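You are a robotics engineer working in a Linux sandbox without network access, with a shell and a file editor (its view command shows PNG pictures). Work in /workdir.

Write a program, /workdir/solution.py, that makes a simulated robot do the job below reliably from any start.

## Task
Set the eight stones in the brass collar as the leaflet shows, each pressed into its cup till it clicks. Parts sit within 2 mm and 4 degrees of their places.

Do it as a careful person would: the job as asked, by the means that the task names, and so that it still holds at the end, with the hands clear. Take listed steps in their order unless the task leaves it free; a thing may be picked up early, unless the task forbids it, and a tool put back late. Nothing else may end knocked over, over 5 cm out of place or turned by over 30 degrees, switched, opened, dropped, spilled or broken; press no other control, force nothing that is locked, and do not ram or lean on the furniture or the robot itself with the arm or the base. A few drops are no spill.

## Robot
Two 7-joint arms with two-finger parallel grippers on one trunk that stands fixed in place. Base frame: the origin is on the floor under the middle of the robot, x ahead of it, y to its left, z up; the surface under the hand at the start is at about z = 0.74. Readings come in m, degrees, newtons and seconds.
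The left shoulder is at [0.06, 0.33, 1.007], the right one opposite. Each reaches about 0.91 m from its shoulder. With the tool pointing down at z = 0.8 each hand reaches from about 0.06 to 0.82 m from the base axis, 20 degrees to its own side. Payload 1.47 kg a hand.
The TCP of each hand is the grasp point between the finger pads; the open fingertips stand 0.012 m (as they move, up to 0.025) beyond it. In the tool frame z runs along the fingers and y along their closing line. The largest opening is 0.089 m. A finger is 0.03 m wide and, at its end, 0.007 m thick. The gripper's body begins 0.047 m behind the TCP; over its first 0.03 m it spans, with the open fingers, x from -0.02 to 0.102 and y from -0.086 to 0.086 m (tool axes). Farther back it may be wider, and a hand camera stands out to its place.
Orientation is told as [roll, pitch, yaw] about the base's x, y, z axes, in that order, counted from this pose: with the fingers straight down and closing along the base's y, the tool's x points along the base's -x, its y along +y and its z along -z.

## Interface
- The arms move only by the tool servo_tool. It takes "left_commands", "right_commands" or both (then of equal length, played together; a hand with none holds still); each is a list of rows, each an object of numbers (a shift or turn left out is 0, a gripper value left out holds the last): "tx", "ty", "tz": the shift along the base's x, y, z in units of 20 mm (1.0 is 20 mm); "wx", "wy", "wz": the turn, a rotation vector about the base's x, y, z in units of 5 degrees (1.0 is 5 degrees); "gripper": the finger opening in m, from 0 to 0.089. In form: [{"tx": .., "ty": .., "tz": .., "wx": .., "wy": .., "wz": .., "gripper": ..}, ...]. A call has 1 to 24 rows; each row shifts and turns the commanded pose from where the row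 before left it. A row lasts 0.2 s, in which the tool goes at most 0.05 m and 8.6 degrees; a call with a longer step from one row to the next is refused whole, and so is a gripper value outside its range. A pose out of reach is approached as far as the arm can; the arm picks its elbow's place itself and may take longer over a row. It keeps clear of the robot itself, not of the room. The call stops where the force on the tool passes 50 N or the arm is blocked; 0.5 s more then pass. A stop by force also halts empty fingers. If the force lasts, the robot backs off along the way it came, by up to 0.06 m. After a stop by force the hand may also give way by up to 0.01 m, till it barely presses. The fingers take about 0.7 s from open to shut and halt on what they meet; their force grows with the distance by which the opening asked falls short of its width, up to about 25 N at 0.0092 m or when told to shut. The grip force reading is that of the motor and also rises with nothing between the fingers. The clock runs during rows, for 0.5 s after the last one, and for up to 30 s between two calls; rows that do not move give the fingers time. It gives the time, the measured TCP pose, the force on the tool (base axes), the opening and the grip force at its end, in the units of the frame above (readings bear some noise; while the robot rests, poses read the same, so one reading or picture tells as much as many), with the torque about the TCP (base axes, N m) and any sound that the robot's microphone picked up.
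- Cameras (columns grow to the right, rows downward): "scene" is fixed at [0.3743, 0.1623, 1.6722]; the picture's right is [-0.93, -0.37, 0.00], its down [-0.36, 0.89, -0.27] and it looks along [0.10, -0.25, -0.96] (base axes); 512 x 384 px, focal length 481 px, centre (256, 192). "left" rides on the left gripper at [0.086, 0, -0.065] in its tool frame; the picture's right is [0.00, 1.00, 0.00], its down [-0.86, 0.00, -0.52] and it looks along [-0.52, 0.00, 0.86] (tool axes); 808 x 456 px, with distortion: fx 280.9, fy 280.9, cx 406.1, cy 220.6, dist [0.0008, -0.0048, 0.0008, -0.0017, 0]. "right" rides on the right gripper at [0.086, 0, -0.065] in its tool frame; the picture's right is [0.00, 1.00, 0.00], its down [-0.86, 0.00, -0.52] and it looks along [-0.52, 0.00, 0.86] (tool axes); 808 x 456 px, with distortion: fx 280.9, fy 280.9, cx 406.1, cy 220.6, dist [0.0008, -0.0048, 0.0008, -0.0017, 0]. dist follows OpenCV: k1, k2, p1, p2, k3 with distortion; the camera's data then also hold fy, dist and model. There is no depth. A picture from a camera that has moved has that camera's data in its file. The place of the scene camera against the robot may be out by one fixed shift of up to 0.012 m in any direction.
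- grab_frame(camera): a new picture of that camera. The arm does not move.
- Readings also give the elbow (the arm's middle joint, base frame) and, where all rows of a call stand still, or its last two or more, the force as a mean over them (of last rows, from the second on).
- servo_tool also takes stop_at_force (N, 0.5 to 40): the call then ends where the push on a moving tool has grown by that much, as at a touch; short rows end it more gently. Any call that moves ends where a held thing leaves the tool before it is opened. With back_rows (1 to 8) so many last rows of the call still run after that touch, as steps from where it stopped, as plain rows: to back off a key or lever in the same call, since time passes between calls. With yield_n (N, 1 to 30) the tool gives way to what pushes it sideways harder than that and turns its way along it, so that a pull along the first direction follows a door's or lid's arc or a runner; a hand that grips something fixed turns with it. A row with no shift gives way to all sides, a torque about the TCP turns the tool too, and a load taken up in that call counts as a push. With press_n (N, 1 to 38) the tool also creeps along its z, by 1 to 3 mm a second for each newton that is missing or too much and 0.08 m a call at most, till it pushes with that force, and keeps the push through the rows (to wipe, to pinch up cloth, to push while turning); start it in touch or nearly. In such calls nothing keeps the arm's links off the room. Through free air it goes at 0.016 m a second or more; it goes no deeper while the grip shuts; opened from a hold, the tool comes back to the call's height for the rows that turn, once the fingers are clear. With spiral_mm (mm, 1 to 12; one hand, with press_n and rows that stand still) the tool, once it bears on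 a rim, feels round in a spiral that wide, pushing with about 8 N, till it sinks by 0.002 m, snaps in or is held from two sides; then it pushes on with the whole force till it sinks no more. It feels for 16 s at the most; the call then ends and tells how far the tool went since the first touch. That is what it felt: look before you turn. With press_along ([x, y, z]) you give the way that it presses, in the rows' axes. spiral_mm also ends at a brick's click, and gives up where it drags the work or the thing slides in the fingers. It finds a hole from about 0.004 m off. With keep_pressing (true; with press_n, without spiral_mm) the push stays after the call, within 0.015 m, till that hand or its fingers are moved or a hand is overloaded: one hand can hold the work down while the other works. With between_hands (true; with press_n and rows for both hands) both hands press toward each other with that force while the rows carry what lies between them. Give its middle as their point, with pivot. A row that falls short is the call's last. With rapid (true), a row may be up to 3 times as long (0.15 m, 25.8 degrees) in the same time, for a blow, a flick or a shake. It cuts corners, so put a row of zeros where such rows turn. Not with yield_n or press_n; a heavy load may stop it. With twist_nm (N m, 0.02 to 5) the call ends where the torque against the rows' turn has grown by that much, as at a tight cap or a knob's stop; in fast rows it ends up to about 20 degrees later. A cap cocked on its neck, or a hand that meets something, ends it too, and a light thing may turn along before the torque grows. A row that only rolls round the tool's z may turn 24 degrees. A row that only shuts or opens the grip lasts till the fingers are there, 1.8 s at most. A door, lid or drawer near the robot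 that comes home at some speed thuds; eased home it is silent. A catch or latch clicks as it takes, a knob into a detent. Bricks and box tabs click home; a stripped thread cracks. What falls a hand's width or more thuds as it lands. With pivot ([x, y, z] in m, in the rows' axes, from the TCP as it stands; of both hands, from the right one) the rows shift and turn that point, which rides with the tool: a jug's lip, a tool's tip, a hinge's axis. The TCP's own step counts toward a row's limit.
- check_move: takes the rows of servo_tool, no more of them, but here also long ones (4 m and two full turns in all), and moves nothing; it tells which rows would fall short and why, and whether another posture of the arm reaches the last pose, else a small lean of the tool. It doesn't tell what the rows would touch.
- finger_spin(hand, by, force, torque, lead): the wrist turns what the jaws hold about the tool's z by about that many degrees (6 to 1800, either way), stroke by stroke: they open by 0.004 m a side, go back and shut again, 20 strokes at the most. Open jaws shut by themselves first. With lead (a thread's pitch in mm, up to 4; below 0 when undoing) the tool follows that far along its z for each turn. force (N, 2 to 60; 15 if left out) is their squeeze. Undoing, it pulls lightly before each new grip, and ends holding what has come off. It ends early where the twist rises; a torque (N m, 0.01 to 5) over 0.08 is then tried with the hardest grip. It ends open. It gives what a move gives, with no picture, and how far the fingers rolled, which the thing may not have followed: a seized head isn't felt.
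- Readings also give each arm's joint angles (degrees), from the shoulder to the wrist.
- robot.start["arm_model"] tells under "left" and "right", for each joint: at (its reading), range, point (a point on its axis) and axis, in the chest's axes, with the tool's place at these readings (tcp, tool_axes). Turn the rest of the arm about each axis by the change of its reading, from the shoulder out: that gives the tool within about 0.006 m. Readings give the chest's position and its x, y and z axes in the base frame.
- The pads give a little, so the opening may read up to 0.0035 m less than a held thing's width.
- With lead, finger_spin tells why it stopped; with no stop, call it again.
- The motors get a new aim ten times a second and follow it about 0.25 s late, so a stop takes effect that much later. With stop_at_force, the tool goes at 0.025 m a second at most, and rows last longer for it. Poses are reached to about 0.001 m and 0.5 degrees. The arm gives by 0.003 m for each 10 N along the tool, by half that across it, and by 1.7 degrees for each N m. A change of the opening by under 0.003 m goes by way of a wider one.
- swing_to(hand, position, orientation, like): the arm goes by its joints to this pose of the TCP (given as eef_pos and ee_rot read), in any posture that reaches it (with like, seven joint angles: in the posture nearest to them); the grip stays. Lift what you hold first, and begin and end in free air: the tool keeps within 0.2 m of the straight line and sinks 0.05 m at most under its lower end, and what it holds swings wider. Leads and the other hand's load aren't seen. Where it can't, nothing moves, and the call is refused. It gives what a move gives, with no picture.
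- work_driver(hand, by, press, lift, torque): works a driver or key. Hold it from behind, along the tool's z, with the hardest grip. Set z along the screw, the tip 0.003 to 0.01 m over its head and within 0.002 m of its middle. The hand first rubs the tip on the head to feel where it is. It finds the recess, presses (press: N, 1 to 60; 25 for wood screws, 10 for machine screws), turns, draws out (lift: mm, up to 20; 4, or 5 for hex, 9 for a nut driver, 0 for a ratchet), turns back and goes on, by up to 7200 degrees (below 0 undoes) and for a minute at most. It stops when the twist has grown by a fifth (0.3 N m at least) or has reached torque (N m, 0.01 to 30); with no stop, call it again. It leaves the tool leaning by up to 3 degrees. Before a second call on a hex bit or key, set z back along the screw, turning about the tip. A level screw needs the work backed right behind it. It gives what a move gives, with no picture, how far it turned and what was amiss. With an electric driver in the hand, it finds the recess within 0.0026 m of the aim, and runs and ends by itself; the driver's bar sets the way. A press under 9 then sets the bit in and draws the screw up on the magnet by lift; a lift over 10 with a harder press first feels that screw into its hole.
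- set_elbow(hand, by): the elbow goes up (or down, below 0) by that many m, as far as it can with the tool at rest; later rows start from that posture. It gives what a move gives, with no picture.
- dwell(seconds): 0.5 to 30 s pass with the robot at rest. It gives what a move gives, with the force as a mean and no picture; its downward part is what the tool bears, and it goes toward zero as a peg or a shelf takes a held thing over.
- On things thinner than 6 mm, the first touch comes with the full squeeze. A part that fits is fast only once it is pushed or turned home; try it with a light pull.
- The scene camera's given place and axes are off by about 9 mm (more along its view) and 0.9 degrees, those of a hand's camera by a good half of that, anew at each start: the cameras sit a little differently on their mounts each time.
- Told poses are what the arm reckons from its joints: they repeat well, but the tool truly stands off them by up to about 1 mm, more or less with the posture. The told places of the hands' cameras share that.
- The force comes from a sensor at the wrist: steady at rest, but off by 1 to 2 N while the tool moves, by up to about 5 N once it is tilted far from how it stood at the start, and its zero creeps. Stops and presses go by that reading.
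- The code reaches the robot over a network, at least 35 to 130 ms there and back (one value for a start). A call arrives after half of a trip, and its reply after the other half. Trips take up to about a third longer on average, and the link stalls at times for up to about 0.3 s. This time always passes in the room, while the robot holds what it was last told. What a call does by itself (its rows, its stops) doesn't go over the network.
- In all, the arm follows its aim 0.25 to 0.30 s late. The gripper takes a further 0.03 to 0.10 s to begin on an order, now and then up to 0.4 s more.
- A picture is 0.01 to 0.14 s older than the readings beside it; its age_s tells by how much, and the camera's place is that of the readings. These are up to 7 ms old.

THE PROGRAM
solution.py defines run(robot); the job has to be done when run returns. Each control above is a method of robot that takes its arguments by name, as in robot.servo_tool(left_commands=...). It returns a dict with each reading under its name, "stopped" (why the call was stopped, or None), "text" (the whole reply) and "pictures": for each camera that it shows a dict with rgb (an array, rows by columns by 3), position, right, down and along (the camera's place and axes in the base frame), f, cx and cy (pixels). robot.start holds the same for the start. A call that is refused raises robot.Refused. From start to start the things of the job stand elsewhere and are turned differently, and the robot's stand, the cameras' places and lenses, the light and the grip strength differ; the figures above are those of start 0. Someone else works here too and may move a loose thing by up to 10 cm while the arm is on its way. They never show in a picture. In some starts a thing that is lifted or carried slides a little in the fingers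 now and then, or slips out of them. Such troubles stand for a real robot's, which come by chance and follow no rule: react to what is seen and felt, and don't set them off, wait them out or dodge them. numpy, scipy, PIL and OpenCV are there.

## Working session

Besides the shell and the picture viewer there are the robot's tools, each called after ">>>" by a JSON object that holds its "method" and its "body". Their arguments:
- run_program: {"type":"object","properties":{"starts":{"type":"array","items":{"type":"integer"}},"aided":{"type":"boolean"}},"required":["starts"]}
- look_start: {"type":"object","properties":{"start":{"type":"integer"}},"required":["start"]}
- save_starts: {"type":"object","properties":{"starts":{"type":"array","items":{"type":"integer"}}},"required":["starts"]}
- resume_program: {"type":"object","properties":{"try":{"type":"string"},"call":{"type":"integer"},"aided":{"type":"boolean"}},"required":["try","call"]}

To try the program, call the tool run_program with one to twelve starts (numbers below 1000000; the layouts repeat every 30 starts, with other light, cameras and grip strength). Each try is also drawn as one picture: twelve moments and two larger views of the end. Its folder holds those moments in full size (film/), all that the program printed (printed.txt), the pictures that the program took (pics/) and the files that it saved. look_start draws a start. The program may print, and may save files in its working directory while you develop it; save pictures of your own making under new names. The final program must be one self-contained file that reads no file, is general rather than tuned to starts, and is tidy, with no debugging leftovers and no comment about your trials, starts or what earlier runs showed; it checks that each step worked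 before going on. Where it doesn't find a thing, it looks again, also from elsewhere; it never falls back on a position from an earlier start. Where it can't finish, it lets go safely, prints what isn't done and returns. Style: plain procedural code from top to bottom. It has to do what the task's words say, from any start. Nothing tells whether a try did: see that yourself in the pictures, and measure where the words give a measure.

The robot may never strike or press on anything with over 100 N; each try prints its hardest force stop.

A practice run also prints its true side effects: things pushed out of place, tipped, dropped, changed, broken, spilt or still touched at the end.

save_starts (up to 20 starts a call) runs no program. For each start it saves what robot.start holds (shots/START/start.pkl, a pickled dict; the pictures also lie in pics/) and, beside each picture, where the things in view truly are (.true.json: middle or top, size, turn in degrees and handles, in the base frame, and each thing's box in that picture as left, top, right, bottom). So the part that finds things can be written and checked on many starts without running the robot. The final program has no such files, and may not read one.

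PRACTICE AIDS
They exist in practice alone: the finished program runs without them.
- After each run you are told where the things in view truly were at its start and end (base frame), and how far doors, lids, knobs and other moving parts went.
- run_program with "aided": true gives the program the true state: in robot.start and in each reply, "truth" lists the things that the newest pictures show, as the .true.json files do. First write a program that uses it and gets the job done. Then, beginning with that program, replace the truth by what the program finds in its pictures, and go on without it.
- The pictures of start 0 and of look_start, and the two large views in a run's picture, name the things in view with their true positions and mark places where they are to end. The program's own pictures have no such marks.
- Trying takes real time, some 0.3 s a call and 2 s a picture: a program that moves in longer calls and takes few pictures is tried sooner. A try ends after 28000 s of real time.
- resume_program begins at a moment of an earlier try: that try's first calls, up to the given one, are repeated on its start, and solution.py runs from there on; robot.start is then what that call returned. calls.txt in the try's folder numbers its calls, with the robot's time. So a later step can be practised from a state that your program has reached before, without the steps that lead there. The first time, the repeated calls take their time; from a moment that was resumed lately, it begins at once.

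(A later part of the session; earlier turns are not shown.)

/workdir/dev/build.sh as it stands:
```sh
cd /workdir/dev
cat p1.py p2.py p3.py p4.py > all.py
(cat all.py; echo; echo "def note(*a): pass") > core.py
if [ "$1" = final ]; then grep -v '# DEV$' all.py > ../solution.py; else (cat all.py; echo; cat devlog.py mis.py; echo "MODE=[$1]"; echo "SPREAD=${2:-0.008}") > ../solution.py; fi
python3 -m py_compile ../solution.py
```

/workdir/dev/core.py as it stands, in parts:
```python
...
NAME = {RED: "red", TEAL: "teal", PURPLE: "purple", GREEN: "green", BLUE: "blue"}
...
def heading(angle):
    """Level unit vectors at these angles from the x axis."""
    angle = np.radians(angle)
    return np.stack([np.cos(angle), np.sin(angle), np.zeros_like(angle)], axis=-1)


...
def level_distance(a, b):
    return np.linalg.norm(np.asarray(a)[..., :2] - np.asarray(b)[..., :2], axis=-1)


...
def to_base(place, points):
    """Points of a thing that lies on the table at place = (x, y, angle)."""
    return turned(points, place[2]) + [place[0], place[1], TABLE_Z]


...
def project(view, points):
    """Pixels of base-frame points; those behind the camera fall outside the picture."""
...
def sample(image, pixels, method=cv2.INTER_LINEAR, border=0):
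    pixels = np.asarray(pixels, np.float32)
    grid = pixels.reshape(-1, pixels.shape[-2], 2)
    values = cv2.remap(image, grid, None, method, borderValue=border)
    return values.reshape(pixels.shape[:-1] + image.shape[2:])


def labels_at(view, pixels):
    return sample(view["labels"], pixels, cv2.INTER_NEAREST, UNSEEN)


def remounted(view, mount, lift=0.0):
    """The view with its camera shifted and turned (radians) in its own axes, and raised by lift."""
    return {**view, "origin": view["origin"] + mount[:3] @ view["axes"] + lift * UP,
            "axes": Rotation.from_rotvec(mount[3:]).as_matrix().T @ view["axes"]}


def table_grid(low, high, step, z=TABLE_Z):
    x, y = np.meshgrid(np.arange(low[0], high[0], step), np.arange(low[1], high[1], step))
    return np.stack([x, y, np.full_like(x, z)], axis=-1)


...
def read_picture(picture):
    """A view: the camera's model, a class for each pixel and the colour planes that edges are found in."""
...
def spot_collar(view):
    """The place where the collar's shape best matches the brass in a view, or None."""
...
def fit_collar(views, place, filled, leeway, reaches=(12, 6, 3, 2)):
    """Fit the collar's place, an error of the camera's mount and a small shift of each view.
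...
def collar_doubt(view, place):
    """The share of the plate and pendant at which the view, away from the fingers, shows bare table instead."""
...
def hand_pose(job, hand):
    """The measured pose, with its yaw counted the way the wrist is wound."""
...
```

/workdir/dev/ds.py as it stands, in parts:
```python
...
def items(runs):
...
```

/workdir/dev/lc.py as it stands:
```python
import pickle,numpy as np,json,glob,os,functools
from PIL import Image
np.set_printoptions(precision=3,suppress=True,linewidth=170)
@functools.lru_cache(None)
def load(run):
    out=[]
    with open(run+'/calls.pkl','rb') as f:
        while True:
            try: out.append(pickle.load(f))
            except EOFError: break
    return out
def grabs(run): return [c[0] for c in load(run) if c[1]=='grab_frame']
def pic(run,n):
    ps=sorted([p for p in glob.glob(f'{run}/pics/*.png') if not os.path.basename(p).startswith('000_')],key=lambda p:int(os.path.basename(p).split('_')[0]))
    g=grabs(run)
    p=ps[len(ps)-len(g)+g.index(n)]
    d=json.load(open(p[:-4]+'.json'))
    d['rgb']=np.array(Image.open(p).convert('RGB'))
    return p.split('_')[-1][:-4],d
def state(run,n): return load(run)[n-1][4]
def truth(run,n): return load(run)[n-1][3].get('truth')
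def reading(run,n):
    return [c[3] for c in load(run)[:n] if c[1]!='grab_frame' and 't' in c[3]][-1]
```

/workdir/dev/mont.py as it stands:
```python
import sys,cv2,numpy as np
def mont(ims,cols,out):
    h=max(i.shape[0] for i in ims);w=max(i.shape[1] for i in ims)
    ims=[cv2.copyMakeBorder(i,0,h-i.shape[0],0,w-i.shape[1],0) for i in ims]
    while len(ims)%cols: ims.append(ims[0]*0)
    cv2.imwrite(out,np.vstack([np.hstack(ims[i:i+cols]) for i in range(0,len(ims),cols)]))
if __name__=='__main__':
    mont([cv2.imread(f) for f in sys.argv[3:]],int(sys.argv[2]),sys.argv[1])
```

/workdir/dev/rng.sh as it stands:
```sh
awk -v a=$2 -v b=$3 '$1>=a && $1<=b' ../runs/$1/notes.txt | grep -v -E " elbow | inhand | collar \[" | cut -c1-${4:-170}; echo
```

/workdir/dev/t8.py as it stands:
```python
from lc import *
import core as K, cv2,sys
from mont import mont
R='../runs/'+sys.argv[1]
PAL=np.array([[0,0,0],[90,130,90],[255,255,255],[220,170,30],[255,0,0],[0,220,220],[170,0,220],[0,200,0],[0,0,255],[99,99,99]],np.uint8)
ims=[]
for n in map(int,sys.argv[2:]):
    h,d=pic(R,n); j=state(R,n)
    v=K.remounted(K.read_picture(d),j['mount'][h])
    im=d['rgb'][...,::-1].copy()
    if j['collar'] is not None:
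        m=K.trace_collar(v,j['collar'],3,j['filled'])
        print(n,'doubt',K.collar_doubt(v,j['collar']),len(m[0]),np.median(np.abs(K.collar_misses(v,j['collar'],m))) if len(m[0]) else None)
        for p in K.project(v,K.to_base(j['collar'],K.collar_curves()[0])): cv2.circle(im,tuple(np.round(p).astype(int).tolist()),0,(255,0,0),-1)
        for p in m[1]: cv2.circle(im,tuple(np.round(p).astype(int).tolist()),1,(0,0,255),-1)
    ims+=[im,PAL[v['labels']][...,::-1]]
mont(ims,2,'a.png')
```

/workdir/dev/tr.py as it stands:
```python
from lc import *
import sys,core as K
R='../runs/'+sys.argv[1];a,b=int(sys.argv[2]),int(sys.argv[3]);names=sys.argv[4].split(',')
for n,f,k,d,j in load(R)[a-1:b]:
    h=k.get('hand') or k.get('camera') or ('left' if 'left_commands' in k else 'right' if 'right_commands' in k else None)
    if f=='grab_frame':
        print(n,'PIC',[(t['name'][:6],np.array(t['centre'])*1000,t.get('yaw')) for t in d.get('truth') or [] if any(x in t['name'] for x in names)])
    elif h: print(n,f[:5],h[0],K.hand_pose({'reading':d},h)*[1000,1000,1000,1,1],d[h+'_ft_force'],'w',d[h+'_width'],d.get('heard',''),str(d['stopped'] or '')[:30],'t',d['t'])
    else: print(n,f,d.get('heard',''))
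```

>>> {"method": "run_program", "body": {"starts": [45,33,36,38,41,44], "aided": true}}

```text
start 45: the program ran to its end; ended at 141 s after 64 calls; force stops 0; side effects: none; picture: runs/019_start45/film.png
truly, at the start (base frame, m): brass collar middle [0.506, 0.116, 0.743], turned -167.0 degrees; red carnelian stone middle [0.554, -0.088, 0.748], turned 68.0 degrees; teal turquoise stone middle [0.64, 0.225, 0.747], turned 171.0 degrees; teal turquoise stone middle [0.689, -0.012, 0.747], turned -42.0 degrees; purple amethyst stone middle [0.459, -0.158, 0.747], turned 66.0 degrees; purple amethyst stone middle [0.549, 0.308, 0.747], turned 18.0 degrees; green malachite stone middle [0.678, 0.048, 0.746], turned 26.0 degrees; green malachite stone middle [0.721, -0.144, 0.746], turned -83.0 degrees; blue lapis stone middle [0.681, 0.283, 0.747], turned 15.0 degrees; chipped bead middle [0.55, -0.42, 0.758], turned -90.0 degrees
truly, at the end (base frame, m): brass collar middle [0.506, 0.116, 0.743], turned -167.0 degrees; red carnelian stone middle [0.554, -0.088, 0.748], turned 68.0 degrees; teal turquoise stone middle [0.64, 0.225, 0.747], turned 171.0 degrees; purple amethyst stone middle [0.459, -0.158, 0.747], turned 66.0 degrees; purple amethyst stone middle [0.549, 0.308, 0.747], turned 18.0 degrees; green malachite stone middle [0.678, 0.048, 0.746], turned 26.0 degrees; green malachite stone middle [0.721, -0.144, 0.746], turned -83.0 degrees; blue lapis stone middle [0.681, 0.283, 0.747], turned 15.0 degrees; chipped bead middle [0.55, -0.42, 0.758], turned -90.0 degrees; bead board middle [0.55, -0.47, 0.75], turned -90.0 degrees; leaflet middle [0.841, 0.143, 0.873], turned -91.0 degrees
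left [0.42 0.28] 40 [(0, 23.2, 0.1), (0.018, 24.0, 0.6), (0.03, 23.9, 0.2), (0.042, 22.7, 0.7)]
left [ 0.55 -0.14] 30 [(0.03, 57.8, -0.1)]
left [ 0.55 -0.14] 130 [(0.03, 57.8, -0.1)]
right [ 0.42 -0.28] 40 [(0, 24.2, 0.2), (0.018, 25.3, 0.3), (0.03, 25.0, 0.4), (0.042, 24.0, 0.2)]

start 33: the program ran to its end; ended at 119 s after 72 calls; force stops 0; side effects: none; picture: runs/019_start33/film.png
truly, at the start (base frame, m): brass collar middle [0.443, -0.069, 0.743], turned -151.0 degrees; red carnelian stone middle [0.331, -0.4, 0.748], turned 39.0 degrees; teal turquoise stone middle [0.695, 0.294, 0.747], turned 34.0 degrees; teal turquoise stone middle [0.528, -0.256, 0.747], turned 165.0 degrees; purple amethyst stone middle [0.603, -0.119, 0.747], turned -79.0 degrees; purple amethyst stone middle [0.463, 0.119, 0.747], turned -19.0 degrees; green malachite stone middle [0.607, -0.051, 0.746], turned 66.0 degrees; green malachite stone middle [0.511, -0.31, 0.746], turned -99.0 degrees; blue lapis stone middle [0.321, 0.095, 0.747], turned -69.0 degrees; leaflet middle [0.752, -0.012, 0.873], turned -95.0 degrees
truly, at the end (base frame, m): brass collar middle [0.443, -0.069, 0.743], turned -151.0 degrees; red carnelian stone middle [0.331, -0.4, 0.748], turned 39.0 degrees; teal turquoise stone middle [0.695, 0.294, 0.747], turned 34.0 degrees; teal turquoise stone middle [0.528, -0.256, 0.747], turned 165.0 degrees; purple amethyst stone middle [0.603, -0.119, 0.747], turned -79.0 degrees; purple amethyst stone middle [0.418, 0.165, 0.747], turned -18.0 degrees; green malachite stone middle [0.607, -0.051, 0.746], turned 66.0 degrees; green malachite stone middle [0.511, -0.31, 0.746], turned -99.0 degrees; blue lapis stone middle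 [0.321, 0.095, 0.747], turned -69.0 degrees; leaflet middle [0.752, -0.012, 0.873], turned -95.0 degrees; coral bead tin middle [0.86, 0.38, 0.773], turned -93.0 degrees
left [0.42 0.28] 40 [(0, 24.5, 0.1), (0.018, 25.4, 0.0), (0.03, 24.9, 0.6), (0.042, 23.9, 0.3)]
left [ 0.55 -0.16] 30 [(0.03, 24.8, 0.7)]
left [ 0.55 -0.16] 130 [(0.03, 24.8, 0.7)]
right [ 0.42 -0.28] 40 [(0, 24.7, -0.1), (0.018, 25.5, 0.7), (0.03, 25.2, 0.0), (0.042, 24.0, 0.9)]
right [0.55 0.12] 30 [(0.03, 25.2, 0.3)]
right [0.55 0.12] 130 [(0.03, 25.3, 0.8)]

start 36: the program ran to its end; ended at 111 s after 68 calls; force stops 0; side effects: none; picture: runs/019_start36/film.png
truly, at the start (base frame, m): brass collar middle [0.614, 0.147, 0.743], turned -10.0 degrees; red carnelian stone middle [0.513, -0.147, 0.748], turned -8.0 degrees; teal turquoise stone middle [0.592, 0.336, 0.747], turned 74.0 degrees; teal turquoise stone middle [0.674, -0.079, 0.747], turned 32.0 degrees; purple amethyst stone middle [0.627, -0.105, 0.747], turned -33.0 degrees; purple amethyst stone middle [0.649, 0.388, 0.747], turned 168.0 degrees; green malachite stone middle [0.65, 0.01, 0.746], turned -65.0 degrees; green malachite stone middle [0.577, -0.204, 0.746], turned -16.0 degrees; blue lapis stone middle [0.482, 0.257, 0.747], turned -133.0 degrees
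truly, at the end (base frame, m): brass collar middle [0.614, 0.147, 0.743], turned -10.0 degrees; red carnelian stone middle [0.513, -0.147, 0.748], turned -8.0 degrees; teal turquoise stone middle [0.592, 0.336, 0.747], turned 74.0 degrees; teal turquoise stone middle [0.674, -0.079, 0.747], turned 32.0 degrees; purple amethyst stone middle [0.627, -0.105, 0.747], turned -33.0 degrees; purple amethyst stone middle [0.649, 0.388, 0.747], turned 168.0 degrees; green malachite stone middle [0.65, 0.01, 0.746], turned -65.0 degrees; green malachite stone middle [0.577, -0.204, 0.746], turned -16.0 degrees; blue lapis stone middle [0.509, 0.327, 0.747], turned -135.0 degrees; leaflet middle [0.894, 0.097, 0.873], turned -91.0 degrees
left [0.42 0.28] 40 [(0, 23.8, 0.4), (0.018, 24.6, 0.2), (0.03, 24.4, 0.6), (0.042, 23.6, 0.5)]
left [ 0.55 -0.1 ] 30 [(0.03, 24.1, 0.3)]
left [ 0.55 -0.1 ] 130 [(0.03, 24.0, 0.4)]
right [ 0.42 -0.28] 40 [(0, 24.0, 0.7), (0.018, 25.1, 0.0), (0.03, 24.6, 0.4), (0.042, 23.9, 0.6)]
right [0.49 0.1 ] 30 [(0.03, 24.3, 0.4)]
right [0.49 0.1 ] 130 [(0.03, 24.3, 0.3)]

start 38: the program ran to its end; ended at 152 s after 83 calls; force stops 0; side effects: none; picture: runs/019_start38/film.png
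truly, at the start (base frame, m): brass collar middle [0.496, -0.038, 0.743], turned 88.0 degrees; red carnelian stone middle [0.518, -0.295, 0.748], turned 113.0 degrees; teal turquoise stone middle [0.664, 0.202, 0.747], turned 22.0 degrees; teal turquoise stone middle [0.475, -0.196, 0.747], turned -33.0 degrees; purple amethyst stone middle [0.566, -0.173, 0.747], turned -7.0 degrees; purple amethyst stone middle [0.565, 0.11, 0.747], turned 0.0 degrees; green malachite stone middle [0.535, 0.177, 0.746], turned 150.0 degrees; green malachite stone middle [0.686, -0.107, 0.746], turned 93.0 degrees; blue lapis stone middle [0.447, 0.148, 0.747], turned -166.0 degrees
truly, at the end (base frame, m): brass collar middle [0.496, -0.038, 0.743], turned 88.0 degrees; red carnelian stone middle [0.518, -0.295, 0.748], turned 113.0 degrees; teal turquoise stone middle [0.664, 0.202, 0.747], turned 22.0 degrees; teal turquoise stone middle [0.475, -0.196, 0.747], turned -33.0 degrees; purple amethyst stone middle [0.566, -0.173, 0.747], turned -7.0 degrees; purple amethyst stone middle [0.565, 0.11, 0.747], turned 0.0 degrees; green malachite stone middle [0.535, 0.177, 0.746], turned 150.0 degrees; green malachite stone middle [0.686, -0.107, 0.746], turned 93.0 degrees; blue lapis stone middle [0.447, 0.148, 0.747], turned -166.0 degrees; leaflet middle [0.835, -0.064, 0.873], turned -90.0 degrees
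left [0.42 0.28] 40 [(0, 24.5, 0.0), (0.018, 25.4, 0.5), (0.03, 25.3, 0.7), (0.042, 24.1, 0.7)]
left [ 0.53 -0.22] 30 [(0.03, 59.5, -0.1)]
left [ 0.53 -0.22] 130 [(0.03, 70.4, 0.4)]
right [ 0.42 -0.28] 40 [(0, 24.4, 0.0), (0.018, 25.3, 0.5), (0.03, 25.0, 0.6), (0.042, 24.0, 0.5)]
right [0.51 0.12] 30 [(0.03, 24.8, 0.4)]
right [0.51 0.12] 130 [(0.03, 25.0, 0.5)]

start 41: the program ran to its end; ended at 110 s after 72 calls; force stops 0; side effects: none; picture: runs/019_start41/film.png
truly, at the start (base frame, m): brass collar middle [0.57, -0.013, 0.743], turned 0.0 degrees; red carnelian stone middle [0.643, -0.211, 0.748], turned -127.0 degrees; teal turquoise stone middle [0.632, 0.146, 0.747], turned 82.0 degrees; teal turquoise stone middle [0.352, -0.365, 0.747], turned 123.0 degrees; purple amethyst stone middle [0.512, -0.199, 0.747], turned 179.0 degrees; purple amethyst stone middle [0.511, 0.244, 0.747], turned -130.0 degrees; green malachite stone middle [0.479, 0.2, 0.746], turned 75.0 degrees; green malachite stone middle [0.398, -0.251, 0.746], turned -127.0 degrees; blue lapis stone middle [0.587, 0.128, 0.747], turned -118.0 degrees; leaflet middle [0.83, -0.107, 0.873], turned -85.0 degrees
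truly, at the end (base frame, m): brass collar middle [0.57, -0.013, 0.743], turned 0.0 degrees; red carnelian stone middle [0.643, -0.211, 0.748], turned -127.0 degrees; teal turquoise stone middle [0.632, 0.146, 0.747], turned 82.0 degrees; teal turquoise stone middle [0.352, -0.365, 0.747], turned 123.0 degrees; purple amethyst stone middle [0.512, -0.199, 0.747], turned 179.0 degrees; purple amethyst stone middle [0.511, 0.244, 0.747], turned -130.0 degrees; green malachite stone middle [0.479, 0.2, 0.746], turned 75.0 degrees; green malachite stone middle [0.398, -0.251, 0.746], turned -127.0 degrees; blue lapis stone middle [0.587, 0.128, 0.747], turned -118.0 degrees; leaflet middle [0.83, -0.107, 0.873], turned -85.0 degrees
left [0.42 0.28] 40 [(0, 24.9, 0.5), (0.018, 26.0, 0.5), (0.03, 25.8, 0.2), (0.042, 24.5, 0.2)]
left [ 0.53 -0.14] 30 [(0.03, 25.7, 0.5)]
left [ 0.53 -0.14] 130 [(0.03, 25.8, 0.7)]
right [ 0.42 -0.3 ] 40 [(0, 24.4, -0.2), (0.018, 25.3, 0.5), (0.03, 24.9, 0.1), (0.042, 23.9, 1.0)]
right [0.53 0.12] 30 [(0.03, 24.8, 0.3)]
right [0.53 0.12] 130 [(0.03, 24.9, 0.3)]

start 44: the program ran to its end; ended at 162 s after 79 calls; force stops 0; side effects: none; picture: runs/019_start44/film.png
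truly, at the start (base frame, m): brass collar middle [0.58, 0.048, 0.743], turned 81.0 degrees; red carnelian stone middle [0.667, -0.092, 0.748], turned 64.0 degrees; teal turquoise stone middle [0.695, 0.23, 0.747], turned -130.0 degrees; teal turquoise stone middle [0.627, -0.296, 0.747], turned 42.0 degrees; purple amethyst stone middle [0.677, -0.246, 0.747], turned 49.0 degrees; purple amethyst stone middle [0.596, 0.362, 0.747], turned -37.0 degrees; green malachite stone middle [0.711, 0.282, 0.746], turned 118.0 degrees; green malachite stone middle [0.44, -0.034, 0.746], turned -41.0 degrees; blue lapis stone middle [0.622, 0.217, 0.747], turned -115.0 degrees
truly, at the end (base frame, m): brass collar middle [0.58, 0.048, 0.743], turned 81.0 degrees; red carnelian stone middle [0.667, -0.092, 0.748], turned 64.0 degrees; teal turquoise stone middle [0.695, 0.23, 0.747], turned -130.0 degrees; teal turquoise stone middle [0.627, -0.296, 0.747], turned 42.0 degrees; purple amethyst stone middle [0.677, -0.246, 0.747], turned 49.0 degrees; purple amethyst stone middle [0.596, 0.362, 0.747], turned -37.0 degrees; green malachite stone middle [0.711, 0.282, 0.746], turned 118.0 degrees; green malachite stone middle [0.44, -0.034, 0.746], turned -41.0 degrees; blue lapis stone middle [0.622, 0.217, 0.747], turned -115.0 degrees; leaflet middle [0.851, 0.143, 0.873], turned -88.0 degrees
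left [0.42 0.28] 40 [(0, 24.2, 0.9), (0.018, 25.3, 0.3), (0.03, 24.6, 0.3), (0.042, 23.9, 0.8)]
left [ 0.55 -0.12] 30 [(0.03, 55.1, 0.1)]
left [ 0.55 -0.12] 130 [(0.03, 55.1, -0.4)]
right [ 0.42 -0.28] 40 [(0, 24.3, 0.5), (0.018, 25.4, 0.2), (0.03, 25.0, 0.8), (0.042, 23.9, 0.7)]
right [0.51 0.16] 30 [(0.03, 25.2, 0.7)]
right [0.51 0.16] 130 [(0.03, 25.3, 0.4)]
```

```bash
cd /workdir/dev; sh build.sh; sh rng.sh 018_start45 1075 1320 | cut -c1-170
```

```text
1079 seated [[5 0.146 0.628 0.75]]
1079 PLAN green right 6 [0. 0.007 0.005 0.5] 4.2 [0.711 -0.144 0.77 -161.1 0.] [0.585 0.132 0.772 -63.1 0.]
1096 lie [[[0. 0. 1.0] 0.258 -0.278 0.286] [[-0. -0. -1.0] 0.249 -2.3 0.478]] 0.892
1096 PLAN green right 6 [0. 0.007 0.005 0.5] 4.0 [0.715 -0.147 0.77 -158.3 0.] [0.585 0.132 0.772 -63.1 0.]
1100 low [0.736 -0.038 0.] 0.835 0.967
1106 held 0.014 [6.8 0.269 29.8] [-0.649 0.31 0.] 0.719 0.575
1120 press 0.003  [0.153 0.081 -0.143] [0.6 -1.0 4.4]
1121 press 0.006  [0.153 0.081 -0.143] [-0.1 -1.2 6.9]
1122 press 0.009  [0.153 0.081 -0.243] [-2.1 -2.9 11.0]
1132 press 0.003  [-0.063 0.573 -0.157] [-0.5 0.3 4.3]
1133 press 0.006  [0.037 0.573 -0.257] [-2.4 -1.8 8.1]
1134 press 0.009  [0.137 0.673 -0.257] [-4.1 -3.5 12.4]
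1147 press 0.003  [0.422 0.528 0.14] [-0.9 -1.5 5.2]
1148 press 0.006  [0.522 0.628 0.04] [-1.9 -2.2 8.8]
1149 press 0.009  [0.622 0.628 0.04] [-4.0 -4.1 12.8]
1158 FAILED insert jammed
1162 PLAN green right None [-22.0 -0.006 0.002 1.0] 4.5 [0.723 -0.147 0.771 -83.2 -22.0] [0.463 -0.043 0.771 -45.1 -22.0]
1172 lie [[[0. 0. 1.0] 0.34 -0.155 0.506] [[-0. -0. -1.0] 0.314 -2.3 0.54]] 0.847
1172 PLAN green right None [-22.0 -0.006 0.002 1.0] 4.5 [0.723 -0.146 0.771 -83.2 -22.0] [0.463 -0.043 0.771 -45.1 -22.0]
1176 low [0.127 -0.193 0.051] 0.335 0.867
1181 held 0.014 [-8.3 0.008 30.4] [0.039 0.159 0.016] 0.403 0.8
1192 PLAN green left 6 [0. -0.007 0.005 0.5] 1.2 [0.456 -0.044 0.77 44.4 0.] [0.584 0.131 0.772 117.7 0.]
1204 lie [[[0. 0. 1.0] 0.27 -0.768 0.347] [[-0. -0. -1.0] 0.254 -2.7 0.524]] 0.917
1204 PLAN green left 6 [0. -0.007 0.005 0.5] 0.869 [0.456 -0.043 0.77 44.4 0.] [0.584 0.131 0.772 117.7 0.]
1208 low [0.732 0.012 0.] 0.852 0.917
1213 held 0.014 [-6.4 -0.539 30.2] [-0.122 -0.431 0.] 0.642 0.575
1218 FAILED insert missed
1222 PLAN green left 6 [0. -0.007 0.005 0.5] 2.7 [0.542 0.111 0.77 57.3 0.] [0.585 0.131 0.772 117.7 0.]
1232 lie [[[0. 0. 1.0] 0.834 0.987 0.932] [[-1.0 0. 0.] 0.587 -0.121 0.599]] 0.917
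1232 PLAN green left None [0. -0.009 0.003 0.5] 9.2 [0.544 0.108 0.768 60.3 0.] [0.453 -0.026 0.768 42.8 0.]
1236 low [0.841 0.513 0.] 0.685 0.975
1240 held 0.016 [-7.6 -1.5 28.1] [0.778 -1.7 0.] 0.913 0.5
1244    ! servo_tool [stopped in row 10 (left hand): the force on the tool changed by as much as was asked; the commanded pose now lies on the row's line, as far along as
1251 PLAN green left 6 [0. -0.007 0.005 0.5] 0.863 [0.455 -0.027 0.77 42.6 0.] [0.585 0.13 0.772 117.7 0.]
1260 lie [[[0. 0. 1.0] 0.919 0.379 0.957] [[-0.978 0.208 0.] 0.594 -0.892 0.683]] 0.886
1260 PLAN green left None [0. -0.01 0.003 0.] 3.2 [0.451 -0.02 0.768 -11.3 0.] [0.47 -0.007 0.766 51.8 -62.0]
1265 low [0.895 0.945 0.] 0.573 0.7
1270 held 0.014 [-12.1 -0.18 28.0] [-2.8 -0.056 0.] 0.695 0.142
1273    ! servo_tool [stopped in row 10 (left hand): the force on the tool changed by as much as was asked; the commanded pose now lies on the row's line, as far along as
1280 collar NOT FOUND
1280 PLAN green left 6 [0. -0.007 0.005 0.5] 0.862 [0.461 -0.02 0.77 43.6 0.] [0.585 0.13 0.772 117.7 0.]
1290 lie [[[0. 0. 1.0] 0.246 -0.391 0.285] [[-0. -0. -1.0] 0.228 -2.4 0.464]] 0.936
1290 PLAN green left 6 [0. -0.007 0.005 0.5] 0.863 [0.458 -0.02 0.77 43.4 0.] [0.585 0.13 0.772 117.7 0.]
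1294 low [2.2 0.114 0.] 0.701 0.925
1299 held 0.014 [-7.4 -0.513 30.1] [-1.6 -0.296 0.] 0.646 0.517
1310 press 0.003 snap [0.377 0.023 -0.329] [-3.4 1.9 5.4]
1316 seated [[6 0.519 0.694 0.825]]
1316 PLAN blue left 7 [0. 0. 0.005 0.] 0.785 [0.68 0.282 0.77 34.5 0.] [0.5 0.194 0.772 93.9 0.]
```

```bash
cd /workdir/dev; cat > hs.py <<'E'
import glob,re,sys
EXT={'018_start45':(24.0,25.3),'018_start33':(25.4,25.5),'018_start36':(24.6,25.1),'018_start38':(25.4,25.3),'018_start41':(26.0,25.3),'018_start44':(25.2,25.4)}
for r,e in EXT.items():
    out=[]
    for l in open(f'../runs/{r}/notes.txt'):
        w=l.split()
        if w[1]=='PLAN': kind,hand,cup=w[2:5];tilt=float(w[5][1:])
        if w[1]=='held' and cup!='None':
            z=float(re.findall(r'\[(.*?)\]',l)[0].split()[2]); out.append(f"| {w[0]} {kind[0]}{hand[0].upper()} {z-e[hand=='right']:.1f}"+('T' if tilt else '')+(' EMPTY' if float(w[2])<.004 else ''))
        if w[1]=='press':
            a=re.findall(r'\[(.*?)\]',l);out.append(('snap' if 'snap' in l else 'NO')+f"({float(a[0].split()[2]):.1f})")
        if 'FAILED insert' in l: out.append(w[3])
    print(r,' '.join(out))
E
python3 hs.py; python3 tr.py 018_start45 1104 1124 x;  python3 tr.py 018_start45 1211 1220 x
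```

```text
018_start45 | 73 rL 12.8 EMPTY | 106 rL 12.6 EMPTY | 133 rL 12.4 EMPTY | 157 rL 12.9 EMPTY | 193 rL 9.7 missed | 227 rL 12.9 EMPTY | 266 rL 6.3 snap(8.4) | 303 tL 5.9 snap(0.2) | 337 tL 11.8T EMPTY | 362 tL 11.4T EMPTY | 386 tL 11.5T EMPTY | 451 tL 6.4 missed | 601 tL 6.8 missed | 655 tL 6.1 snap(0.0) | 692 pL 6.4 snap(0.2) | 764 pL 5.9 snap(-0.5) | 801 gL 10.0 EMPTY | 825 gL 10.0 EMPTY | 850 gL 9.9 EMPTY | 876 gL 6.7 missed | 1061 gL 6.1 snap(0.2) | 1106 gR 4.5 NO(-0.1) NO(-0.1) NO(-0.2) NO(-0.2) NO(-0.3) NO(-0.3) NO(0.1) NO(0.0) NO(0.0) jammed | 1213 gL 6.2 missed | 1299 gL 6.1 snap(-0.3) | 1337 bL 11.7 EMPTY | 1361 bL 6.0 snap(1.1)
018_start33 | 56 rR 5.2 snap(1.4) | 94 tR 4.4 snap(0.1) | 132 tL 5.3 snap(-0.0) | 195 pL 5.2 missed | 220 pL 4.8 snap(0.0) | 259 pR 5.2 snap(-0.0) | 296 gR 5.3 snap(-0.2) | 333 gL 4.6 snap(0.3) | 373 bL 4.9 snap(0.8)
018_start36 | 52 rR 5.0 snap(-0.2) | 88 tR 5.4 snap(0.1) | 137 tL 6.2 snap(-0.1) | 173 pL 5.8 snap(-0.3) | 212 pR 6.2T snap(-0.4) | 254 gL 6.2 snap(-0.2) | 294 gR 5.4T snap(-0.3) | 336 bL 5.9 snap(0.1)
018_start38 | 55 rR 4.9 snap(0.7) | 91 tR 5.4 snap(0.2) | 130 tL 5.0 snap(-0.0) | 166 pL 4.9 snap(0.3) | 207 pR 5.4 snap(0.2) | 240 gR 4.5 snap(0.1) | 277 gL 4.5 snap(0.2) | 315 bL 4.8 snap(0.1)
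018_start41 | 52 rR 5.1 snap(0.6) | 92 tL 4.9 snap(0.3) | 153 tR 5.5 snap(0.0) | 191 pR 5.0 snap(-0.3) | 228 pL 3.9 snap(0.4) | 267 gL 4.7 snap(0.4) | 309 gR 5.7 missed | 336 gR 5.0 snap(-0.2) | 379 bL 4.1 snap(0.4)
018_start44 | 52 rR 5.6 snap(0.3) | 88 tR 4.8 missed | 114 tR 5.3 snap(0.1) | 153 tL 4.8 snap(0.1) | 192 pL 5.1 snap(0.0) | 229 pR 5.6T snap(-1.4) | 274 gL 5.6 snap(-0.1) | 308 gL 5.0 snap(-1.1) | 346 bL 5.1 snap(-0.1)
1104 servo r [ 715.2 -147.   769.8 -158.7   -0.2] [-0.1, -0.1, -0.3] w 0.0141   t 1500.7
1105 dwell 
1106 PIC []
1107 servo r [ 715.5 -146.9  798.2 -158.7   -0.2] [0.2, 1.0, -0.3] w 0.0141   t 1503.3
1108 servo r [ 665.2   -147.     798.8   -158.701   -0.3  ] [0.0, -0.1, 0.6] w 0.0141   t 1504.5
1109 servo r [ 625.6   -7.4  799.4 -111.3   -0.1] [-0.3, -0.5, -0.1] w 0.0141   t 1506.8
1110 servo r [585.8 131.1 799.7 -63.4   0. ] [0.7, 0.1, 0.4] w 0.0141   t 1509.0
1111 dwell 
1112 PIC []
1113 servo r [585.2 132.2 777.4 -63.5  -0.1] [0.3, 0.2, 0.0] w 0.0141   t 1512.1
1114 dwell 
1115 PIC []
1116 servo r [584.5 132.8 776.6 -63.5  -0.1] [-0.2, 0.2, -0.2] w 0.0141   t 1514.3
1117 servo r [584.7 132.7 776.8 -63.5  -0.1] [0.1, 0.3, -0.2] w 0.0141   t 1515.2
1118 servo r [584.7 132.7 776.8 -63.5  -0.1] [0.0, 0.4, -0.2] w 0.0141   t 1516.0
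1119 servo r [583.8 132.3 777.6 -63.5  -0.1] [0.5, -0.1, 0.1] w 0.0141   t 1516.9
1120 servo r [584.3 132.6 771.  -63.6  -0.1] [0.6, -1.0, 4.4] w 0.0141   t 1518.9
1121 servo r [584.3 132.6 771.  -63.6  -0.2] [-0.1, -1.2, 6.9] w 0.0141   t 1520.2
1122 servo r [584.3 132.6 770.9 -63.5  -0.2] [-2.1, -2.9, 11.0] w 0.0141   t 1521.4
1123 servo r [584.  131.9 770.9 -63.5  -0.1] [-0.1, 0.2, 1.2] w 0.0141   t 1522.6
1124 servo r [583.6 131.5 798.3 -63.5  -0.1] [0.4, 0.0, 0.3] w 0.0141   t 1523.9
1211 servo l [455.9 -42.9 770.2  44.5   0.2] [-0.2, 1.2, -1.1] w 0.0141   t 1639.6
1212 dwell 
1213 PIC []
1214 servo l [455.6 -42.2 798.6  44.4   0.2] [-0.2, 1.6, -1.2] w 0.0141   t 1642.2
1215 servo l [519.2    44.4   799.5    81.001   0.2  ] [-0.9, 1.4, -1.6] w 0.0141   t 1644.0
1216 servo l [583.3 130.8 800.  117.7   0.2] [-0.2, 1.5, -1.3] w 0.0   t 1645.8
1217 dwell 
1218 PIC []
1219 servo l [583.3 130.5 800.3 117.6   0.2] [-0.5, 1.3, -1.2] w 0.0877   t 1648.8
1220 servo l [582.7 130.8 855.8 117.5   0.2] [-0.8, 1.2, -1.0] w 0.0877   t 1650.4
```

```bash
cd /workdir/dev; python3 - <<'E'
from lc import *
import core as K
R='../runs/018_start45'
g=[n for n in grabs(R) if 19<n<=42];print(g)
for n in g:
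    h,d=pic(R,n);v=K.read_picture(d);p=K.spot_collar(v)
    f=K.fit_collar([v],p,[],K.ROUGH_PLACE+K.ROUGH_MOUNT)
    print(n,h,K.hand_pose({'reading':reading(R,n)},h),p,None if f is None else (f['place'],f['edges'],f['miss']))
for n in [n for n in grabs(R) if 42<n<=94]:
    print(n,[(K.NAME[s['kind']][0],(s['foot'][:2]*1000).round().tolist()) for s in state(R,n)['loose']])
E
rm -f a.png; python3 t8.py 018_start45 26 29 32
```

```text
[26, 29, 32, 36, 39, 42]
26 right [ 0.534  0.076  0.83  10.5    0.1  ] [  0.51    0.072 104.   ] (array([  0.513,   0.081, 102.859]), 309, np.float64(0.24638881812464686))
29 right [  0.471   0.066   0.83  -55.     -0.   ] [  0.51   0.08 104.  ] (array([  0.512,   0.082, 102.921]), 301, np.float64(0.24489534773060906))
32 right [   0.533    0.076    0.83  -119.5      0.1  ] [  0.52    0.082 104.   ] None
36 right [0.538 0.074 0.83  9.9   0.3  ] [  0.51    0.072 104.   ] (array([  0.513,   0.081, 102.878]), 287, np.float64(0.24561610325484612))
39 right [  0.471   0.066   0.83  -55.     -0.1  ] [  0.508   0.08  104.   ] (array([  0.512,   0.082, 102.92 ]), 305, np.float64(0.23680188932366242))
42 right [   0.531    0.077    0.829 -119.4      0.   ] [  0.52    0.082 104.   ] (array([  0.512,   0.085, 102.951]), 301, np.float64(0.2412441277429616))
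50 [('r', [553.0, -87.0]), ('t', [688.0, -11.0]), ('t', [641.0, 224.0]), ('p', [551.0, 308.0]), ('p', [458.0, -158.0]), ('g', [719.0, -144.0]), ('g', [677.0, 49.0]), ('b', [682.0, 281.0])]
53 [('r', [553.0, -87.0]), ('p', [553.0, 311.0]), ('g', [677.0, 47.0]), ('g', [717.0, -144.0]), ('t', [688.0, -11.0]), ('t', [641.0, 224.0]), ('p', [458.0, -158.0])]
56 [('r', [554.0, -88.0]), ('t', [688.0, -13.0]), ('p', [457.0, -157.0]), ('g', [678.0, 46.0]), ('g', [718.0, -145.0]), ('p', [553.0, 311.0])]
61 [('r', [554.0, -87.0]), ('t', [688.0, -13.0]), ('p', [553.0, 311.0]), ('g', [677.0, 47.0]), ('g', [718.0, -145.0]), ('p', [457.0, -157.0])]
68 [('t', [688.0, -13.0]), ('t', [641.0, 223.0]), ('p', [550.0, 306.0]), ('p', [457.0, -157.0]), ('g', [718.0, -145.0]), ('g', [677.0, 47.0]), ('b', [682.0, 280.0])]
73 [('t', [688.0, -13.0]), ('t', [641.0, 223.0]), ('p', [550.0, 306.0]), ('p', [457.0, -157.0]), ('g', [718.0, -145.0]), ('g', [677.0, 47.0]), ('b', [682.0, 280.0])]
80 [('t', [688.0, -13.0]), ('t', [641.0, 223.0]), ('p', [550.0, 306.0]), ('p', [457.0, -157.0]), ('g', [718.0, -145.0]), ('g', [677.0, 47.0]), ('b', [682.0, 280.0])]
83 [('r', [554.0, -86.0]), ('t', [688.0, -13.0]), ('p', [553.0, 308.0]), ('g', [678.0, 46.0]), ('t', [641.0, 223.0]), ('p', [457.0, -157.0]), ('g', [718.0, -145.0]), ('b', [682.0, 280.0])]
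86 [('r', [553.0, -86.0]), ('t', [687.0, -13.0]), ('g', [718.0, -145.0]), ('p', [553.0, 308.0]), ('g', [678.0, 46.0]), ('t', [641.0, 223.0]), ('p', [457.0, -157.0]), ('b', [682.0, 280.0])]
89 [('r', [554.0, -86.0]), ('t', [689.0, -14.0]), ('p', [457.0, -157.0]), ('g', [678.0, 45.0]), ('g', [718.0, -145.0]), ('p', [553.0, 308.0]), ('t', [641.0, 223.0]), ('b', [682.0, 280.0])]
94 [('r', [554.0, -85.0]), ('g', [678.0, 47.0]), ('g', [718.0, -145.0]), ('t', [689.0, -14.0]), ('p', [457.0, -157.0]), ('t', [641.0, 223.0]), ('b', [682.0, 280.0])]
26 doubt 0.14893617021276595 63 1.2500000000000118
29 doubt 0.19166666666666668 66 1.7500000000000322
32 doubt 0.2782608695652174 59 1.5000000000000027
```

View /workdir/dev/a.png

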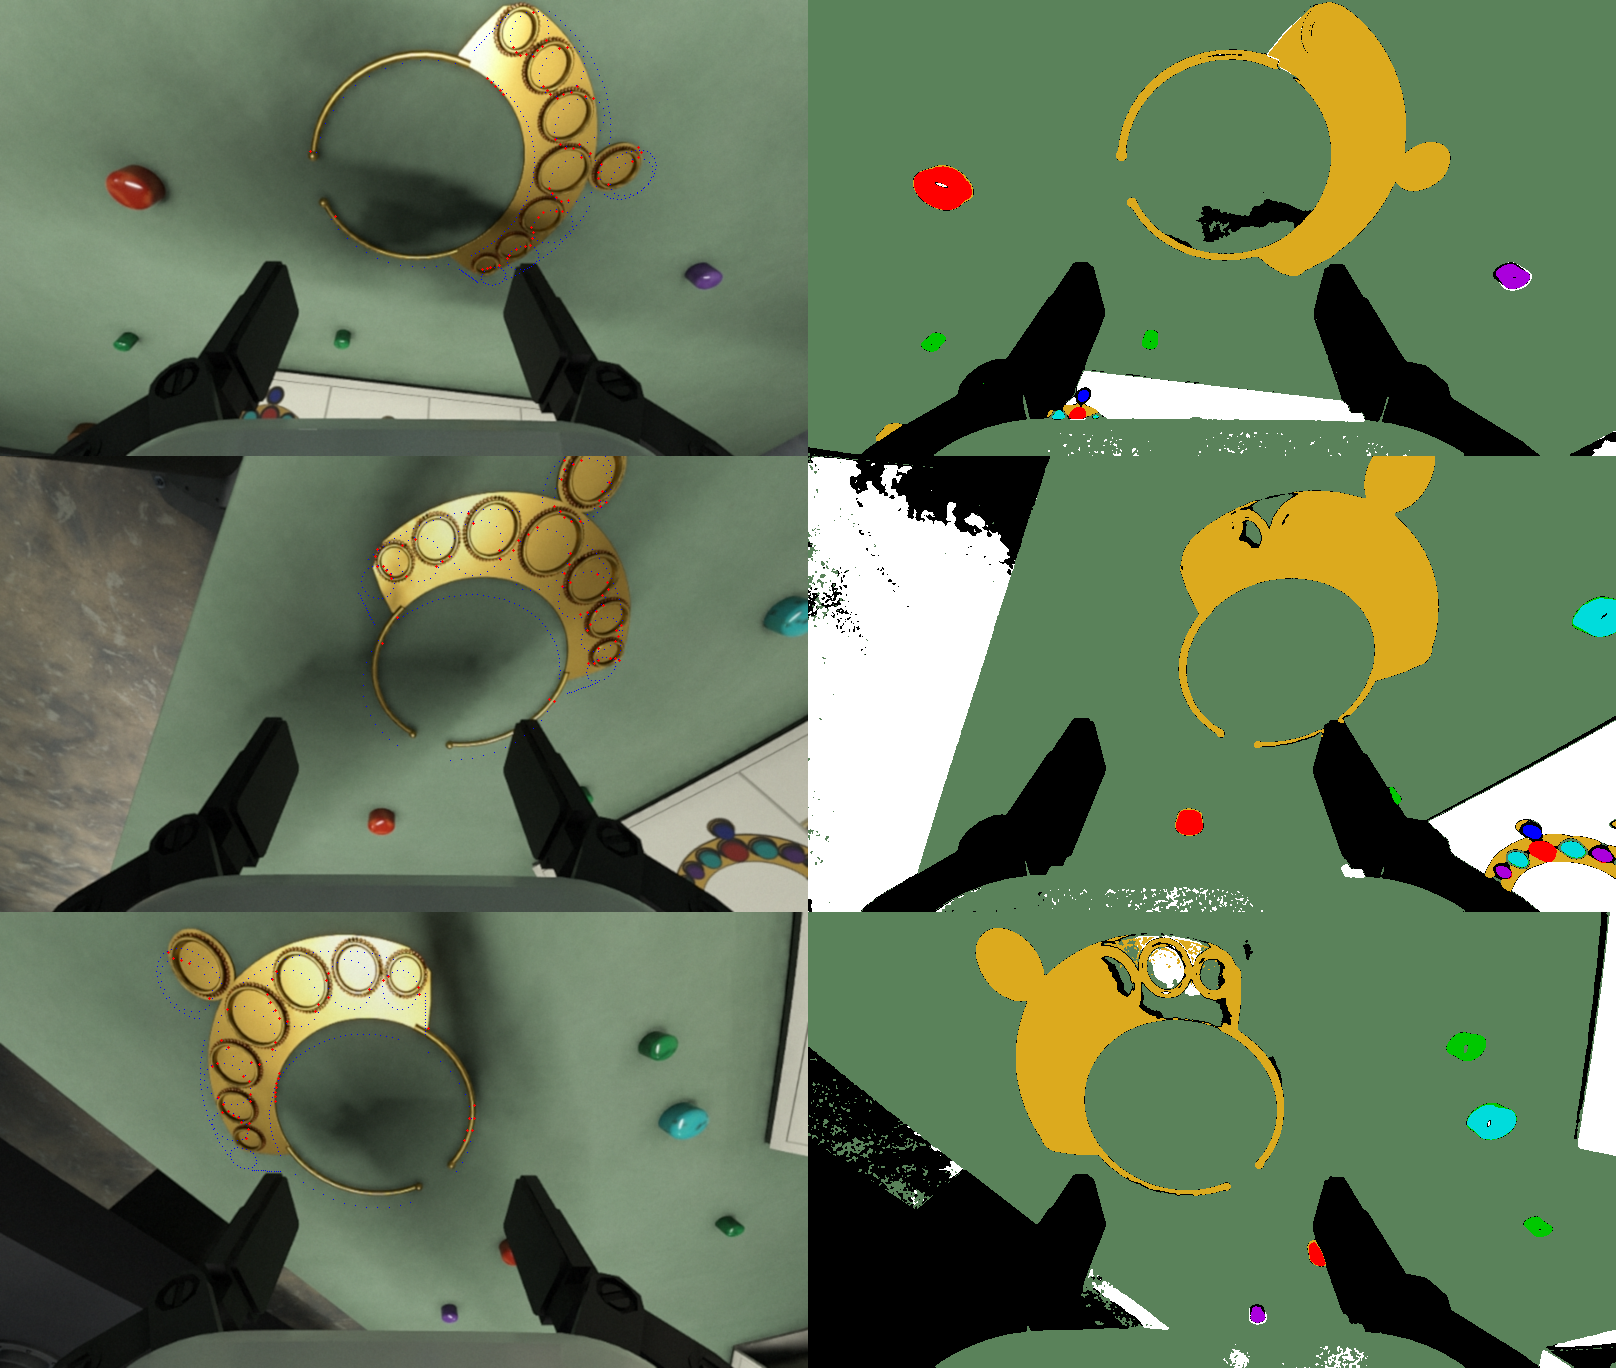

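```bash
cd /workdir/dev; nproc; cat > gl.py <<'E'
from lc import *
import core as K,sys,re,cv2
from multiprocessing import Pool
def one(R):
    out=[]
    for l in open(R+'/notes.txt'):
        w=l.split()
        if w[1]!='collar' or 'NOT' in l: continue
        n=int(w[0]);a=re.findall(r'\[(.*?)\]',l);place=np.array(a[0].split(),float)*[.001,.001,1];m=np.array(a[1].split(),float)/1000
        h,d=pic(R,n);j=state(R,n)
        v=K.remounted(K.remounted(K.read_picture(d),j['mount'][h]),m)
        light=v['tones'][...,1]**2
        angles=np.linspace(-62,62,32)
        pts=np.vstack([.070*K.heading(angles),.08*K.heading(angles),.09*K.heading(.9*angles)])
        px=K.project(v,K.to_base(place,pts+.002*K.UP));lab=K.labels_at(v,px)
        bad=lab==K.TABLE
        g=K.project(v,K.table_grid((.35,-.35),(.66,.35),.005)).reshape(-1,2);P=K.table_grid((.35,-.35),(.66,.35),.005).reshape(-1,3)
        ok=(K.labels_at(v,g)==K.TABLE)&(K.level_distance(P,place)>.14)&(g[:,1]<380)
        tl=K.sample(light,g)[ok];tg=K.sample(d['rgb'],g)[ok]
        out.append((R[8:],n,round(K.collar_doubt(v,place),3),np.percentile(K.sample(light,px)[bad],[10,50]).round(2) if bad.any() else None,np.median(K.sample(d['rgb'],px)[bad],axis=0) if bad.any() else None,round(float(np.percentile(tl,99)),2) if len(tl) else 0,int(np.percentile(tg[:,1],99)) if len(tl) else 0))
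    return out
with Pool(4) as p: O=sum(p.map(one,sorted(sum((glob.glob('../runs/'+a) for a in sys.argv[1:]),[]))),[])
print(len(O))
for o in sorted(O,key=lambda o:-o[2])[:25]: print(o)
print(np.percentile([o[5] for o in O],[50,90,99,100]),np.percentile([o[6] for o in O],[50,90,99,100]))
E
time python3 gl.py '018_*' '017_*' '011_*'
```

```text
2
468
('011_start17', 104, np.float64(0.089), array([1.81, 1.83]), array([233., 235., 182.]), 1.12, 141)
('018_start45', 254, np.float64(0.083), array([1.62, 1.71]), array([216. , 215. , 172.5]), 1.21, 149)
('018_start45', 61, np.float64(0.075), array([1.62, 1.71]), array([228., 226., 181.]), 1.21, 157)
('011_start7', 196, np.float64(0.073), array([1.76, 1.77]), array([232. , 234. , 176.5]), 1.21, 158)
('018_start38', 170, np.float64(0.069), array([0.68, 1.09]), array([205., 180., 127.]), 1.22, 203)
('018_start45', 217, np.float64(0.067), array([1.49, 1.71]), array([210., 207., 166.]), 1.21, 144)
('018_start45', 441, np.float64(0.067), array([1.35, 1.72]), array([224.5, 222.5, 172.5]), 1.2, 154)
('011_start1', 368, np.float64(0.062), array([1.12, 2.13]), array([231., 224., 168.]), 1.47, 153)
('011_start2', 397, np.float64(0.061), array([1.34, 2.13]), array([226., 221., 164.]), 1.23, 126)
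('018_start43', 352, np.float64(0.06), array([1.53, 2.15]), array([232.5, 243. , 193.5]), 1.31, 145)
('018_start40', 344, np.float64(0.059), array([0.53, 1.76]), array([230.5, 231.5, 167.5]), 1.34, 174)
('018_start45', 168, np.float64(0.058), array([1.69, 1.73]), array([217., 216., 175.]), 1.2, 149)
('018_start40', 256, np.float64(0.053), array([0.57, 0.57]), array([69., 85., 68.]), 1.17, 180)
('011_start7', 304, np.float64(0.049), array([0.44, 0.8 ]), array([ 79., 112.,  81.]), 1.12, 159)
('018_start38', 337, np.float64(0.045), array([0.98, 1.2 ]), array([173.5, 199. , 174. ]), 1.21, 179)
('011_start1', 294, np.float64(0.044), array([0.56, 2.06]), array([227., 220., 156.]), 1.42, 151)
('018_start38', 173, np.float64(0.044), array([0.48, 0.48]), array([74., 72., 47.]), 1.17, 195)
('017_start12', 499, np.float64(0.041), array([0.72, 0.72]), array([81., 85., 60.]), 1.29, 159)
('017_start12', 574, np.float64(0.04), array([0.4 , 0.44]), array([49. , 55. , 40.5]), 1.34, 185)
('011_start7', 353, np.float64(0.038), array([0.4 , 0.69]), array([74. , 83. , 58.5]), 1.28, 159)
('018_start36', 272, np.float64(0.038), array([0.45, 0.61]), array([60.5, 73. , 61.5]), 1.19, 149)
('018_start38', 184, np.float64(0.038), array([0.43, 0.81]), array([149.5, 150. , 129. ]), 1.24, 204)
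('018_start45', 663, np.float64(0.038), array([1.93, 1.94]), array([223., 221., 174.]), 1.33, 150)
('018_start45', 1366, np.float64(0.036), array([0.98, 1.92]), array([223. , 223.5, 177. ]), 1.28, 147)
('011_start2', 242, np.float64(0.034), array([0.64, 0.79]), array([ 85.5, 100. ,  83.5]), 1.2, 156)
[1.22  1.413 1.633 1.74 ] [158.   182.   201.66 231.  ]
real	0m30.760s
user	0m50.483s
sys	0m1.961s
```

```bash
cd /workdir/dev; rm -f a.png; python3 - <<'E'
from lc import *
import core as K,cv2
from mont import mont
PAL=np.array([[0,0,0],[90,130,90],[255,255,255],[220,170,30],[255,0,0],[0,220,220],[170,0,220],[0,200,0],[0,0,255],[99,99,99]],np.uint8)
R='../runs/018_start45';ims=[]
for n in (50,89):
    h,d=pic(R,n);j=state(R,n);v=K.remounted(K.read_picture(d),j['mount'][h]);im=d['rgb'][...,::-1].copy()
    for s in j['loose']: cv2.circle(im,tuple(K.project(v,s['foot']+.007*K.UP).astype(int).tolist()),12,(0,0,255),1)
    ims+=[im,PAL[v['labels']][...,::-1]]
mont(ims,2,'a.png')
E
```

```text
(no output)
```

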